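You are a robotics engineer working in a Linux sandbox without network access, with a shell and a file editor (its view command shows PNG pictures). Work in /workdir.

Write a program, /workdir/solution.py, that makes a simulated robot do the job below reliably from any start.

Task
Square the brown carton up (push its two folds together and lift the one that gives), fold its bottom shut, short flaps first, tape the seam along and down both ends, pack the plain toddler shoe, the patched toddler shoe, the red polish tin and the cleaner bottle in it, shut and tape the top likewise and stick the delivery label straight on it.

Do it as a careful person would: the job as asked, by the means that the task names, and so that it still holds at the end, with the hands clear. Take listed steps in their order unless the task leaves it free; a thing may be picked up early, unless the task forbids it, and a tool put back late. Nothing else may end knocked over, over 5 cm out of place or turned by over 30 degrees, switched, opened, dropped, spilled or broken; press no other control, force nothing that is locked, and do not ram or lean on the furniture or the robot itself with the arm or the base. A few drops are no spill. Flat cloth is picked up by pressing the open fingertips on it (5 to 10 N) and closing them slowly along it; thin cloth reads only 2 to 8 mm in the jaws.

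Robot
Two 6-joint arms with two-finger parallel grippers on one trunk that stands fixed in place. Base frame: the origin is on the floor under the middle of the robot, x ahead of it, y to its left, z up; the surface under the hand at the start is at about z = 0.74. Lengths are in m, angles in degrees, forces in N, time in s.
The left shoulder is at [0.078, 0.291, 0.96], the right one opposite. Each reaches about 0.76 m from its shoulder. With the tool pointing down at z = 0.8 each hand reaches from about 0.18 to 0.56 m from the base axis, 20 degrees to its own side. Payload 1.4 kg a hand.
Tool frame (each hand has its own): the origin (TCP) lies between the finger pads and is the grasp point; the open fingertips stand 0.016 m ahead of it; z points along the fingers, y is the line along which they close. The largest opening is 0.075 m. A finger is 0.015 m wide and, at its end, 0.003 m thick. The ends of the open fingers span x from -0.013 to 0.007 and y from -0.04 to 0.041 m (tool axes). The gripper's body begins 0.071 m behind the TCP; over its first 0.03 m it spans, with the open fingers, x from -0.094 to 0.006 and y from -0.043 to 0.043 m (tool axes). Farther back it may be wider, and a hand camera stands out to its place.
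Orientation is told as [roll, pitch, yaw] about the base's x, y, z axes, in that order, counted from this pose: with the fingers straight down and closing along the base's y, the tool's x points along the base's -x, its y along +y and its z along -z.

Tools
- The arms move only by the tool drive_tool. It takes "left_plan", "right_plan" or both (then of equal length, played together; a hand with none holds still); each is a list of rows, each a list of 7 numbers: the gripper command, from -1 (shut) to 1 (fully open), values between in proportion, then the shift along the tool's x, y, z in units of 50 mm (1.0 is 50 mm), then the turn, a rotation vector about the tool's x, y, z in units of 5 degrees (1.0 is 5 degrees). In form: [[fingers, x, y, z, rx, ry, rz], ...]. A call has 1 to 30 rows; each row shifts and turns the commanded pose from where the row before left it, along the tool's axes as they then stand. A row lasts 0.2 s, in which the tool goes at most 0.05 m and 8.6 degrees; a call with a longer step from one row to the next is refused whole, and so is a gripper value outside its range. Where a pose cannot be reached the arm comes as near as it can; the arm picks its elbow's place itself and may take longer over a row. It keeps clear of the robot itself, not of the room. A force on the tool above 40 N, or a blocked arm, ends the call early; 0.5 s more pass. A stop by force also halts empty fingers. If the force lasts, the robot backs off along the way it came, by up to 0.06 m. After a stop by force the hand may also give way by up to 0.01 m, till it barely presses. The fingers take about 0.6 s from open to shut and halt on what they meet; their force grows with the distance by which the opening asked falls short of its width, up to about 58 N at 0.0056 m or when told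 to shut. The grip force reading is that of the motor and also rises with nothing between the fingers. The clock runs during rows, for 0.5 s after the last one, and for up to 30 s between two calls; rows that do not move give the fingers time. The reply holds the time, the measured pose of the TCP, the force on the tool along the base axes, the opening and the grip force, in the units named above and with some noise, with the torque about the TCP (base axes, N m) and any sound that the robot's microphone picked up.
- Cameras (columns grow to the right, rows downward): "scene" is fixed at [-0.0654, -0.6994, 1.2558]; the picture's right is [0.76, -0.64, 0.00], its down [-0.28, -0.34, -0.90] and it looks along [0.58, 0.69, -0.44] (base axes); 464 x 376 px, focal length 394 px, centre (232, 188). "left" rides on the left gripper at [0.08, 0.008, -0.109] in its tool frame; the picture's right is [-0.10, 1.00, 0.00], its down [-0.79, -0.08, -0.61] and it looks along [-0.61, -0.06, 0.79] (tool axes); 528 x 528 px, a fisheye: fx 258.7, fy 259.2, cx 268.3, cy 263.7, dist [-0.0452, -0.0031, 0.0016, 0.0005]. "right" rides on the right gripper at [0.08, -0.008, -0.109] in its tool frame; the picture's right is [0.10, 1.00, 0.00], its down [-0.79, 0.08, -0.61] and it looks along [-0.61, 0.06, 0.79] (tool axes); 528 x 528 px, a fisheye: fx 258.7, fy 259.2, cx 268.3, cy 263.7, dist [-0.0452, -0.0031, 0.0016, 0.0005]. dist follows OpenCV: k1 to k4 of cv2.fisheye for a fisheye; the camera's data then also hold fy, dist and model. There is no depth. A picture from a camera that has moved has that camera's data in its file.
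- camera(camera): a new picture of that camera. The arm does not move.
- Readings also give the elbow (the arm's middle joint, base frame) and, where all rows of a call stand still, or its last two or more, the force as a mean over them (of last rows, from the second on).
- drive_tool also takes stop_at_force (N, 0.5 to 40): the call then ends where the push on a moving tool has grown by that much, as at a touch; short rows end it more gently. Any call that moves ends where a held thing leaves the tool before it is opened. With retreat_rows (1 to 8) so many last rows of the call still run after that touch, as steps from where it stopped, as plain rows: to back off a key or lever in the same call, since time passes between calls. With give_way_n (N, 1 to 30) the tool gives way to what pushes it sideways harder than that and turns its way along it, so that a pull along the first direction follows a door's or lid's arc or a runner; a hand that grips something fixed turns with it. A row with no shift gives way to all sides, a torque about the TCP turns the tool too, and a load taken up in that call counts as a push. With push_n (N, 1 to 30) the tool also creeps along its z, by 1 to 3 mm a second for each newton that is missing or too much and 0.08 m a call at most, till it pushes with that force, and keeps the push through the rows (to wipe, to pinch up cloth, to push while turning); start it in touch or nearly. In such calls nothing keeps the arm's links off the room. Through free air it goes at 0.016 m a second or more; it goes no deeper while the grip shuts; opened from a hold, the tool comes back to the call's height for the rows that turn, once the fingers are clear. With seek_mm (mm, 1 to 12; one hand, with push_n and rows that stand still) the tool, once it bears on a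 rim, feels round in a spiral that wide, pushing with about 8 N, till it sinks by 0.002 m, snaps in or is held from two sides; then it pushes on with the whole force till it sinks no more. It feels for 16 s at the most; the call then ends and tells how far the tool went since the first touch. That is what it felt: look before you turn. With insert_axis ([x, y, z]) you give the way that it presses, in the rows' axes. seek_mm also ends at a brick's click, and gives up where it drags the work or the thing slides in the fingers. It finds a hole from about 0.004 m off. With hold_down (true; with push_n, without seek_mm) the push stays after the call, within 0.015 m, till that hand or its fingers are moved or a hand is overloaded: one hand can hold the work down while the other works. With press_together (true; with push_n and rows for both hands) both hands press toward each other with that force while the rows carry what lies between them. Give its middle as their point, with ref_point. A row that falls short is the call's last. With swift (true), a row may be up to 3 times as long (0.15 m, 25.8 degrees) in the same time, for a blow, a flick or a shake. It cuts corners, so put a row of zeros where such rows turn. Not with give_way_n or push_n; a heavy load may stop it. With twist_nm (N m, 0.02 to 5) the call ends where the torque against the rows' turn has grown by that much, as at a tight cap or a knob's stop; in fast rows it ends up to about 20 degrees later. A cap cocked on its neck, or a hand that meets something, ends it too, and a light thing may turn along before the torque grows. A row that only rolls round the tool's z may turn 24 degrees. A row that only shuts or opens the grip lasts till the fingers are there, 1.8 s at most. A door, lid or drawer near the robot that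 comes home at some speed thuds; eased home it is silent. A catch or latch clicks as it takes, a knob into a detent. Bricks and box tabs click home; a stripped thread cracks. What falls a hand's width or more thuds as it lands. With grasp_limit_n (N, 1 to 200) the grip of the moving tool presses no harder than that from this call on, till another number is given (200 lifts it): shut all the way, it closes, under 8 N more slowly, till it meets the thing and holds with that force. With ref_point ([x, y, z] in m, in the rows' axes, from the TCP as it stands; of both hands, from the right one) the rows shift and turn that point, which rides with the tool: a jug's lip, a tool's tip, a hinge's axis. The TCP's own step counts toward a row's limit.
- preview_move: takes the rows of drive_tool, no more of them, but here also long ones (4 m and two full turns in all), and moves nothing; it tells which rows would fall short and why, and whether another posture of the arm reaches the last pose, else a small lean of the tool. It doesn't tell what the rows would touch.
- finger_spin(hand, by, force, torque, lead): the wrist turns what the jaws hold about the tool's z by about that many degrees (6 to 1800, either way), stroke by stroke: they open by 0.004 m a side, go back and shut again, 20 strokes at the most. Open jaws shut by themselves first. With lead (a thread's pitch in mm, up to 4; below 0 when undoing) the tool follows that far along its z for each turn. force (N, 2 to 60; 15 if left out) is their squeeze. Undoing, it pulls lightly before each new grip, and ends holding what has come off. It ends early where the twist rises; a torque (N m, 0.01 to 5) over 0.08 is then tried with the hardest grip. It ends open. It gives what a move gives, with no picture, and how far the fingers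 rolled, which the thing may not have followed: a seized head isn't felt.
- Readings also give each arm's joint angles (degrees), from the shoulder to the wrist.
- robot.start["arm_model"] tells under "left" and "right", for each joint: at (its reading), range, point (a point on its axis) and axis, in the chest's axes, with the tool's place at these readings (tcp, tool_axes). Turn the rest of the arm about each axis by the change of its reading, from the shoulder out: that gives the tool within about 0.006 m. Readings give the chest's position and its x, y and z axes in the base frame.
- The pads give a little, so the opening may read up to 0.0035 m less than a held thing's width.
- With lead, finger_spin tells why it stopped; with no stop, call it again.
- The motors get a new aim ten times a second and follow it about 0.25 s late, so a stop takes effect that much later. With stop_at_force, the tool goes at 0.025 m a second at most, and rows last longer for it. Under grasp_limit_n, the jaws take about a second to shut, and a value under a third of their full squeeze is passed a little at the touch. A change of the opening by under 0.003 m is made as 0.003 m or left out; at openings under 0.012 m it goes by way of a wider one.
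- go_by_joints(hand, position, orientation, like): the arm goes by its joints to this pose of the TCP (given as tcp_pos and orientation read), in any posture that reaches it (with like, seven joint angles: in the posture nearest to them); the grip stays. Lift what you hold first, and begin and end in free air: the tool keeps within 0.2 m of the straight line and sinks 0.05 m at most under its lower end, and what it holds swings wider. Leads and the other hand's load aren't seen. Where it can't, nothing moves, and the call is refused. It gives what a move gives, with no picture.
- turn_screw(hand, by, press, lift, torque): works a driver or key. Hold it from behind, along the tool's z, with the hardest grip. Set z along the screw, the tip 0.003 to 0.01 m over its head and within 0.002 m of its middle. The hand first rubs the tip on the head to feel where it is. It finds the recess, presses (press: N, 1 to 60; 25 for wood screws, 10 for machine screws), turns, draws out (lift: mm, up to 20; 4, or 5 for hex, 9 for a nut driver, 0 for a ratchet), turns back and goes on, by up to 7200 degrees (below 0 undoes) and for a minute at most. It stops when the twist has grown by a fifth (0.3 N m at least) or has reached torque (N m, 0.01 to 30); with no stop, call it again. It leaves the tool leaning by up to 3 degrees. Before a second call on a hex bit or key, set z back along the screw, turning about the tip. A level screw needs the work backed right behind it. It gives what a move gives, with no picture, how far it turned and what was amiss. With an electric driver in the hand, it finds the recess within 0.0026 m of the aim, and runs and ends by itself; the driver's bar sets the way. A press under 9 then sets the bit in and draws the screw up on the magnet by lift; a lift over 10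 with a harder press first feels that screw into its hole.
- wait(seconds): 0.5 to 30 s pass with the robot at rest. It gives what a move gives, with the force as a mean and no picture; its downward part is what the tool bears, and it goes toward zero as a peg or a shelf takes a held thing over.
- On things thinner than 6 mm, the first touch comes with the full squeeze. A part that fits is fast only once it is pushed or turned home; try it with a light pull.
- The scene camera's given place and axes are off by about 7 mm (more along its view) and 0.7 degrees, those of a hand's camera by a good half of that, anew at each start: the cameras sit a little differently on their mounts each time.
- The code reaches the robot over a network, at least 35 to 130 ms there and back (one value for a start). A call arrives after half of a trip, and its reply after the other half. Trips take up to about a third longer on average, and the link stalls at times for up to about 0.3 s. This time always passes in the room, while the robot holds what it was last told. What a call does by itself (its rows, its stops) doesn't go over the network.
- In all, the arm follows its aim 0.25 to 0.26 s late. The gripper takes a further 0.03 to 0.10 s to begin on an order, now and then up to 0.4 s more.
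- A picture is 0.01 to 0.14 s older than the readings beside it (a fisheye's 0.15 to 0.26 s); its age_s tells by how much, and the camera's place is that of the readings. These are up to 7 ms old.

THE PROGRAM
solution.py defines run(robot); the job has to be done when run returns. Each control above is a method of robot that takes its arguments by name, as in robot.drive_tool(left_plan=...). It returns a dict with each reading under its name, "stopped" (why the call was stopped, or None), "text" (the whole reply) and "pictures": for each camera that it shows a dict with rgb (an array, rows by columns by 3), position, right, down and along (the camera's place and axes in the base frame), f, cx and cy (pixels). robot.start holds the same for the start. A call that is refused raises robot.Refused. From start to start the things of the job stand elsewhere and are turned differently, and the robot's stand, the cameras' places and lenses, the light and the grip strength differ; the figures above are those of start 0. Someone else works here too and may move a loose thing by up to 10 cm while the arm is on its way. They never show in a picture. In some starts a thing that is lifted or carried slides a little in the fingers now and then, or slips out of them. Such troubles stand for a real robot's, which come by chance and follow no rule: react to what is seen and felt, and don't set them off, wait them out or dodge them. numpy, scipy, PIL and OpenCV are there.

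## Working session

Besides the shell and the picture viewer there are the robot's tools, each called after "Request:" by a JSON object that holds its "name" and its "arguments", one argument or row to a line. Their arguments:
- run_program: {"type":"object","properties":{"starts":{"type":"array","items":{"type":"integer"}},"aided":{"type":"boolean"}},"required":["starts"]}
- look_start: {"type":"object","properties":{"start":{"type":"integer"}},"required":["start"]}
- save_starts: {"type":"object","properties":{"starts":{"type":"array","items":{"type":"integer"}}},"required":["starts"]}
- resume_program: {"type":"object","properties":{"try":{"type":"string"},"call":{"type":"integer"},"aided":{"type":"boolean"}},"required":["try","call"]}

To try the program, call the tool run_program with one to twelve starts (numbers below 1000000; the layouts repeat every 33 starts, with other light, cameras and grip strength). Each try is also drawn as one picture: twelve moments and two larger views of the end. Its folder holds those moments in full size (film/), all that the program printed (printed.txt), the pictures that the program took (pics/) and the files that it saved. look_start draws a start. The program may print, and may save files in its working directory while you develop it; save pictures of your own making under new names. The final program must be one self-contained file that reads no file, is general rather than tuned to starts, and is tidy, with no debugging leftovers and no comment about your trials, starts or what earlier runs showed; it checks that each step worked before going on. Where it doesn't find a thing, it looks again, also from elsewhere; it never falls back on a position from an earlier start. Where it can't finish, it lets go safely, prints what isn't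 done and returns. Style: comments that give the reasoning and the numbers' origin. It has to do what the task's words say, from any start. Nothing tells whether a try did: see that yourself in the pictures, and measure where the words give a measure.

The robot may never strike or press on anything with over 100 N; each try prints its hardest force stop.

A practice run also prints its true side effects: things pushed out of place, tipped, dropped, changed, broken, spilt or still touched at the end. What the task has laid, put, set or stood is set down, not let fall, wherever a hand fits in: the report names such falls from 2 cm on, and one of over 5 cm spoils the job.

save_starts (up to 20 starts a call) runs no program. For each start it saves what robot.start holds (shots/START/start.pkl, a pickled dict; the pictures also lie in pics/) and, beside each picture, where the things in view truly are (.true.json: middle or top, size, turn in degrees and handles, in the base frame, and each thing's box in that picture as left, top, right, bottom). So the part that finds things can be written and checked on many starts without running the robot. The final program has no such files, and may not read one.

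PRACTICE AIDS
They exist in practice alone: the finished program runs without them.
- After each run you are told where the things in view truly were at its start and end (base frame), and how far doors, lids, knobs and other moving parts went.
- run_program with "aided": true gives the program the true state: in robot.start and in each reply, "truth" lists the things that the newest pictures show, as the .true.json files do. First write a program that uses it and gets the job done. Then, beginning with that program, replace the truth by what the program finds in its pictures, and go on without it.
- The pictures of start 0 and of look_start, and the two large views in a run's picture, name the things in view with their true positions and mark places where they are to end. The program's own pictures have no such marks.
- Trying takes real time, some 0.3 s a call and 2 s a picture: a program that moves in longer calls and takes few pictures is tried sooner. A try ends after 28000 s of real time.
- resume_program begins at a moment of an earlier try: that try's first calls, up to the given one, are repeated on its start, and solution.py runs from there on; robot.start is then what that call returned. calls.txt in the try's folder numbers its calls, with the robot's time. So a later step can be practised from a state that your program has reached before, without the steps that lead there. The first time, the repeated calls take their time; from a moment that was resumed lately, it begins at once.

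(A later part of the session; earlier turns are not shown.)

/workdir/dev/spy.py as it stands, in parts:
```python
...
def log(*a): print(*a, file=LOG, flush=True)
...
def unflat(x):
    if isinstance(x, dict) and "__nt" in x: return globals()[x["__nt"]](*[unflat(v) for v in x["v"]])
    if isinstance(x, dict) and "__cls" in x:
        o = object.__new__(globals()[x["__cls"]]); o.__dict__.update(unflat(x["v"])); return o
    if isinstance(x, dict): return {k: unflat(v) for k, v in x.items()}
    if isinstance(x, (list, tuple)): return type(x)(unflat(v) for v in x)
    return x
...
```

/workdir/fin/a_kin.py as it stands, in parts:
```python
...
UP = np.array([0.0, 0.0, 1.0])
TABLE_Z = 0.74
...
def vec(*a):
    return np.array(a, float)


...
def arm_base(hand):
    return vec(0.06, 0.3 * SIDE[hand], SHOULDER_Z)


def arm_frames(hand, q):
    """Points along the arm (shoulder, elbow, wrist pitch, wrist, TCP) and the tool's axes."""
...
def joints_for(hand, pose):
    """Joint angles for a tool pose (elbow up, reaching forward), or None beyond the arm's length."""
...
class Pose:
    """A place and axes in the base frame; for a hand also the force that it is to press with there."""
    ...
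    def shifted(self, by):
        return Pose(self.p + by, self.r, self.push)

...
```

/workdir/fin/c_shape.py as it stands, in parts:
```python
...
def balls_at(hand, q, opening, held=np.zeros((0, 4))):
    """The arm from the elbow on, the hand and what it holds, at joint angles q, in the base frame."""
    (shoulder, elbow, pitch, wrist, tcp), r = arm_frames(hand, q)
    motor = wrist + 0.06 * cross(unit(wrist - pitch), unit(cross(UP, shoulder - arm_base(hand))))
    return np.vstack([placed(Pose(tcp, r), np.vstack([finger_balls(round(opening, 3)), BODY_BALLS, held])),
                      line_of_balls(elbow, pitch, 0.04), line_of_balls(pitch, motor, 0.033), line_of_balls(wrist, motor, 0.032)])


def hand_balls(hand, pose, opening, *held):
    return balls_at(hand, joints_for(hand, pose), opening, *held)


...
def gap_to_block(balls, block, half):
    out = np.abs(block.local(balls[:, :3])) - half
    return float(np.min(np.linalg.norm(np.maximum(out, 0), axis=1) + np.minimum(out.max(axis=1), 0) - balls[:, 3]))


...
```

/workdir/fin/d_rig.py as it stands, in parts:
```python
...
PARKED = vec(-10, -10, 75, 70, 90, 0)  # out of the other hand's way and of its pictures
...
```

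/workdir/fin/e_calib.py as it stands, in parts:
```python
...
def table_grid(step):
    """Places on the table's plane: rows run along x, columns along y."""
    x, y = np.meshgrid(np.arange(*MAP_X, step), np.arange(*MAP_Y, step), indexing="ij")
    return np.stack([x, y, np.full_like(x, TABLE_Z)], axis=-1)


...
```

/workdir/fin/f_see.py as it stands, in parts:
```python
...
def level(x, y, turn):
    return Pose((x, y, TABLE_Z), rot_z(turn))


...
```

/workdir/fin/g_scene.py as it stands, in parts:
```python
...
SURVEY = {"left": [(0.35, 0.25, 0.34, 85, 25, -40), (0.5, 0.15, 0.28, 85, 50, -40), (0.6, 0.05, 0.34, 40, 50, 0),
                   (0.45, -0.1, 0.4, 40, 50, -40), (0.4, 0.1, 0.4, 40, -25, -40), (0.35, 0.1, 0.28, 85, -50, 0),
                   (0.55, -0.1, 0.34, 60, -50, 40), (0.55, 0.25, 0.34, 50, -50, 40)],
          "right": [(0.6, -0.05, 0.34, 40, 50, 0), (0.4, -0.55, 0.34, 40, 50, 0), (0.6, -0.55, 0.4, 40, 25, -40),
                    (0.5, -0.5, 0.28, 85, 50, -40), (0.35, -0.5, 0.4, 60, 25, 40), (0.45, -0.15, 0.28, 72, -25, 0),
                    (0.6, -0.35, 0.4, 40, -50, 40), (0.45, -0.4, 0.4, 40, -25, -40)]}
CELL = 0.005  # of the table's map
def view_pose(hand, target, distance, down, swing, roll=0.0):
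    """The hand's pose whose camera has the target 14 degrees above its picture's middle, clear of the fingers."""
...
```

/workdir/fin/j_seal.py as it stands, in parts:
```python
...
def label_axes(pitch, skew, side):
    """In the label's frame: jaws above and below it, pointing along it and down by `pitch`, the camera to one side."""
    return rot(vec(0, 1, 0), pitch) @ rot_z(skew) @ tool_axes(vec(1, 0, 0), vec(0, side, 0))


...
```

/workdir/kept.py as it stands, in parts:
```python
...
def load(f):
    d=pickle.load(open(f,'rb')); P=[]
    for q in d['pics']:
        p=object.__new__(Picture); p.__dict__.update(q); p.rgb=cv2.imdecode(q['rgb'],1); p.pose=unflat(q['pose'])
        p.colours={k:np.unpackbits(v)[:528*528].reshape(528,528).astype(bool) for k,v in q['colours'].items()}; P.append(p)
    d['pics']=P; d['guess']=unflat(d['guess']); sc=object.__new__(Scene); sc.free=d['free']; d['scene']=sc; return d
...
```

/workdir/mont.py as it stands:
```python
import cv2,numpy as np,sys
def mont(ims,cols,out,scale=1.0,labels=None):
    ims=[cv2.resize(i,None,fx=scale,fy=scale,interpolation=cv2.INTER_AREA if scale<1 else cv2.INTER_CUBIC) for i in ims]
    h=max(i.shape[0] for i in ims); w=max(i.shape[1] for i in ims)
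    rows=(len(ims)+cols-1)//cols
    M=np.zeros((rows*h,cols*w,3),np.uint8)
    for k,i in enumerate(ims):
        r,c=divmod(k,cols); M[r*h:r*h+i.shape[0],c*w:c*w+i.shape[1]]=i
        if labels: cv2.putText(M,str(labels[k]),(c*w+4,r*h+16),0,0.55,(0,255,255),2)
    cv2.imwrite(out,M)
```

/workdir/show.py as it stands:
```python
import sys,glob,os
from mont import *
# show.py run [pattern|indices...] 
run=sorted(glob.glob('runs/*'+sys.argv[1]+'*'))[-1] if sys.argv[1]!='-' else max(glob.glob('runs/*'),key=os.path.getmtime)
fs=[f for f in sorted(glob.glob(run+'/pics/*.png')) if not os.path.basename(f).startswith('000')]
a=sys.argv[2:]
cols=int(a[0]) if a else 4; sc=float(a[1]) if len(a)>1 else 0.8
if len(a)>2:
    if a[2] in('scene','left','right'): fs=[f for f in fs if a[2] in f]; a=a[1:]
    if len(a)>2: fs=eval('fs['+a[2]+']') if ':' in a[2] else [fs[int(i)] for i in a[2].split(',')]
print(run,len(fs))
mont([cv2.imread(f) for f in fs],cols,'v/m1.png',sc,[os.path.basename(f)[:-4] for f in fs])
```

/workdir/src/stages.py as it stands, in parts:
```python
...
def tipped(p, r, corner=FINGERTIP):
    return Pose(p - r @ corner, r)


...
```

```bash
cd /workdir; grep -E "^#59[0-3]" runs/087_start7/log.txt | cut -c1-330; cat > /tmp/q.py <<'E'
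import sys; sys.path.insert(0,'/workdir')
from kept import *
feeder=level(.431,.254,-16); e=vec(-0.039,0,0)
pinch = tipped(e + 0.075 * UP, label_axes(30,-20,-1))
for x,z in ((-0.04, 0), (0, 0), (-0.05, 0.015), (-0.1, 0.06)):
    P=feeder@pinch.shifted(vec(x,0,z)); q=joints_for('left',P); pts,r=arm_frames('left',q); b=balls_at('left',q,0)
    print(P.p.round(3),q.round(0),'elbow',pts[1].round(2),'pitch',pts[2].round(3),'wrist',pts[3].round(3),'motor',b[-1].round(3),'gap stand %.3f shoulder %.3f'%(gap_to_block(b,Pose((-0.06, 0, 0.78)), vec(0.2, 0.45, 0.1)),gap_to_block(b,Pose(arm_base('left')), vec(0.06, 0.06, 0.07))))
E
python3 /tmp/q.py; python3 show.py - 3 1.1 "" -3:
```

```text
#590 L[377,265,824] F[0,0,3] o24 e[-2,-1,1]
#591 L[380,268,823] F[-1,-2,2] o24 e[-1,-1,1]
#592 L[381,267,829] F[0,-1,5] o0 e[1,-2,7]
#593 L[282,289,876] F[0,-3,2] o0 e[-2,-9,-7] !the left forearm leant on something, up to 38 N !hardest press of base, trunk or arm so far: 33 N !stops so far: 1 !stopped in row 15 (left hand): the arm was blocked (forearm on something outside); the commanded pose is now the measured one
[0.342 0.281 0.823] [-30.  24. 158. -36.  35.  51.] elbow [0.17 0.36 1.2 ] pitch [0.215 0.389 0.955] wrist [0.251 0.409 0.894] motor [0.294 0.434 0.928 0.032] gap stand 0.057 shoulder 0.043
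[0.38  0.27  0.823] [-23.  27. 153. -42.  39.  60.] elbow [0.19 0.36 1.19] pitch [0.245 0.379 0.949] wrist [0.29  0.398 0.894] motor [0.331 0.416 0.934 0.032] gap stand 0.086 shoulder 0.065
[0.332 0.284 0.838] [-32.  17. 159. -28.  34.  48.] elbow [0.14 0.35 1.21] pitch [0.208 0.392 0.971] wrist [0.242 0.412 0.909] motor [0.285 0.439 0.941 0.032] gap stand 0.052 shoulder 0.033
[0.284 0.298 0.883] [-43.  -2. 158.  10.  29.  28.] elbow [0.07 0.31 1.22] pitch [0.18  0.413 1.025] wrist [0.194 0.426 0.954] motor [0.236 0.466 0.969 0.032] gap stand 0.055 shoulder 0.018Traceback (most recent call last):
  File "/workdir/show.py", line 10, in <module>
    if len(a)>2: fs=eval('fs['+a[2]+']') if ':' in a[2] else [fs[int(i)] for i in a[2].split(',')]
                                                                 ~~~^^^
ValueError: invalid literal for int() with base 10: ''
```

View /workdir/v/m1.png

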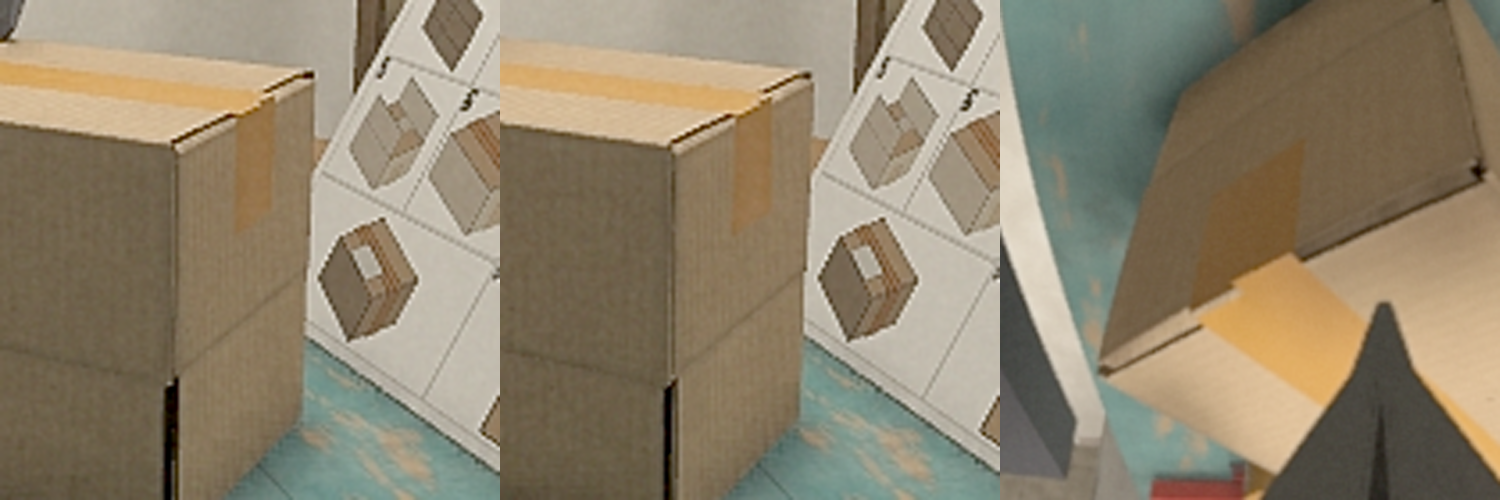

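```bash
cd /workdir; cat show.py; rm -f v/m1.png; python3 - <<'E'
import cv2,glob,numpy as np
from mont import mont
P=sorted(glob.glob('/workdir/runs/087_start7/pics/*.png'))[-3:]
mont([cv2.imread(p) for p in P],3,'v/m1.png',1.2)
E
```

```text
import sys,glob,os
from mont import *
# show.py run [pattern|indices...] 
run=sorted(glob.glob('runs/*'+sys.argv[1]+'*'))[-1] if sys.argv[1]!='-' else max(glob.glob('runs/*'),key=os.path.getmtime)
fs=[f for f in sorted(glob.glob(run+'/pics/*.png')) if not os.path.basename(f).startswith('000')]
a=sys.argv[2:]
cols=int(a[0]) if a else 4; sc=float(a[1]) if len(a)>1 else 0.8
if len(a)>2:
    if a[2] in('scene','left','right'): fs=[f for f in fs if a[2] in f]; a=a[1:]
    if len(a)>2: fs=eval('fs['+a[2]+']') if ':' in a[2] else [fs[int(i)] for i in a[2].split(',')]
print(run,len(fs))
mont([cv2.imread(f) for f in fs],cols,'v/m1.png',sc,[os.path.basename(f)[:-4] for f in fs])
```

View /workdir/v/m1.png

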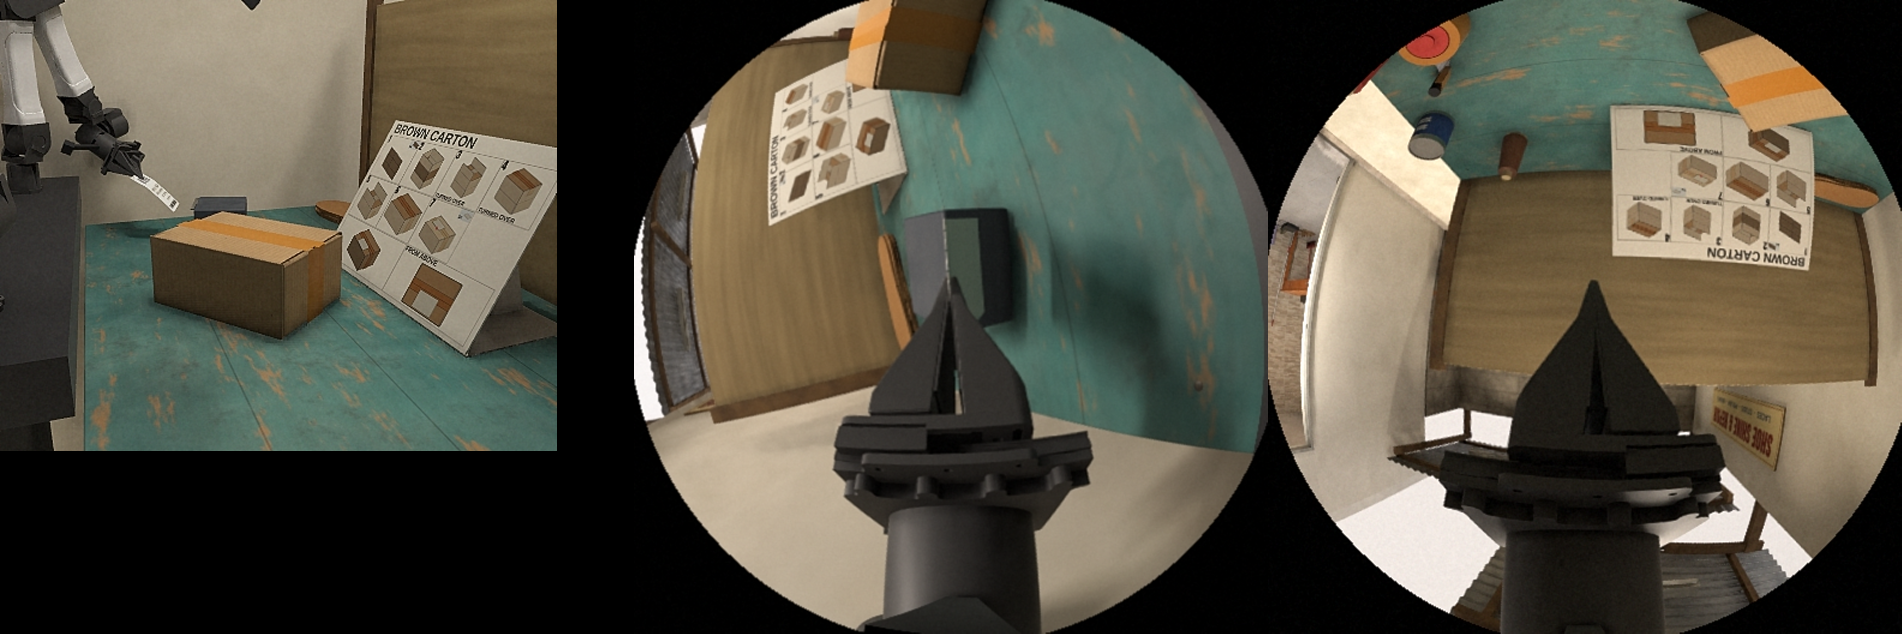

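```bash
cd /workdir; cat > /tmp/q.py <<'E'
import sys; sys.path.insert(0,'/workdir')
from kept import *
g=table_grid(CELL)
for s in (7,13,15,19,21,31):
    S=pickle.load(open(f'st/{s}.pkl','rb')); sc=unflat(pickle.loads(zlib.decompress([v for v in S.values() if v[1]==1][0][2])))
    print(s,'edge %.3f'%sc.edge,'y',g[sc.free][:,1].min().round(3),g[sc.free][:,1].max().round(3),'x max',g[sc.free][:,0].max().round(3),'back %.3f'%sc.back, 'label',sc.places['label'].round(2))
for v in SURVEY['left']:
    P=view_pose('left',vec(v[0],v[1],TABLE_Z),*v[2:]); b=hand_balls('left',P,.075); print(v,'max y %.3f'%np.max(b[:,1]+b[:,3]),'max x %.3f'%np.max(b[:,0]+b[:,3]))
b=balls_at('left',PARKED,.075); print('parked',np.max(b[:,1]+b[:,3]))
# wall foot in the start pictures
ims=[]
for s in range(33):
    st=pickle.load(open(f'shots/{s}/start.pkl','rb')); d=st['pictures']['scene']; rgb=np.asarray(d['rgb']).astype(np.float32)
    q=(g-d['position'])@np.column_stack([d['right'],d['down'],d['along']]); u=(q[...,0]/q[...,2]*d['f']+d['cx']).astype(np.float32); v=(q[...,1]/q[...,2]*d['f']+d['cy']).astype(np.float32)
    o=cv2.remap(rgb,u,v,cv2.INTER_LINEAR); teal=(np.log(o[...,0]+2)-np.log(o[...,1]+2)<-.15)&(o[...,1]>25)
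    ys=[g[0,np.flatnonzero(r)[-1],1] for r in teal if r.sum()>40]
    print(s,'%.2f'%np.percentile(ys,75),end=' | ')
E
python3 /tmp/q.py
```

```text
7 edge 0.170 y -0.82 0.43 x max 0.89 back 0.640 label [  0.43   0.25 -16.88]
13 edge 0.165 y -0.875 0.38 x max 0.89 back 0.630 label [ 0.5   0.15 15.  ]
15 edge 0.350 y -0.83 0.42 x max 0.91 back 0.810 label [0.65 0.23 8.75]
19 edge 0.160 y -0.775 0.475 x max 0.88 back 0.610 label [ 0.4   0.26 14.38]
21 edge 0.300 y -0.77 0.475 x max 0.91 back 0.765 label [ 0.7   0.2  23.12]
31 edge 0.165 y -0.83 0.425 x max 0.885 back 0.655 label [ 0.46  0.19 -4.38]
(0.35, 0.25, 0.34, 85, 25, -40) max y 0.392 max x 0.496
(0.5, 0.15, 0.28, 85, 50, -40) max y 0.323 max x 0.623
(0.6, 0.05, 0.34, 40, 50, 0) max y 0.181 max x 0.552
(0.45, -0.1, 0.4, 40, 50, -40) max y 0.257 max x 0.326
(0.4, 0.1, 0.4, 40, -25, -40) max y 0.385 max x 0.425
(0.35, 0.1, 0.28, 85, -50, 0) max y 0.195 max x 0.425
(0.55, -0.1, 0.34, 60, -50, 40) max y 0.194 max x 0.560
(0.55, 0.25, 0.34, 50, -50, 40) max y 0.452 max x 0.505
parked 0.4194499012065018
0 0.48 | 1 0.39 | 2 0.57 | 3 0.53 | 4 0.51 | 5 0.46 | 6 0.35 | 7 0.45 | 8 0.35 | 9 0.51 | 10 0.44 | 11 0.40 | 12 0.40 | 13 0.32 | 14 0.52 | 15 0.44 | 16 0.47 | 17 0.45 | 18 0.43 | 19 0.48 | 20 0.35 | 21 0.51 | 22 0.32 | 23 0.39 | 24 0.42 | 25 0.48 | 26 0.48 | 27 0.43 | 28 0.40 | 29 0.50 | 30 0.54 | 31 0.37 | 32 0.37 | 
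```

```bash
cd /workdir && ls && wc -l fin/*.py
```

```text
__pycache__
ba0.py
ba1.py
ba2.py
build.sh
dev
dry.py
dumptrue.py
ed.py
exp_pack.py
fin
fitk.py
go.py
kept.py
last.sh
lay.py
lg.sh
mont.py
o1.py
o10.py
o11.py
o12.py
o13.py
o2.py
o3.py
o4.py
o5.py
o6.py
o7.py
o8.py
o9.py
off.py
pics
reach.py
runs
shape.py
shots
show.py
solution.py
src
st
start0
sv.py
t1.py
t2.py
t3.py
t_cal.py
t_find.py
t_fit.py
t_k.py
t_k2.py
t_k3.py
t_model.py
t_state.py
t_true.py
v
vlib.py
zoom.py
  205 fin/a_kin.py
   29 fin/b_cam.py
   57 fin/c_shape.py
  238 fin/d_rig.py
   96 fin/e_calib.py
  254 fin/f_see.py
  226 fin/g_scene.py
  221 fin/h_goods.py
  299 fin/i_carton.py
  227 fin/j_seal.py
   62 fin/k_job.py
 1914 total
```

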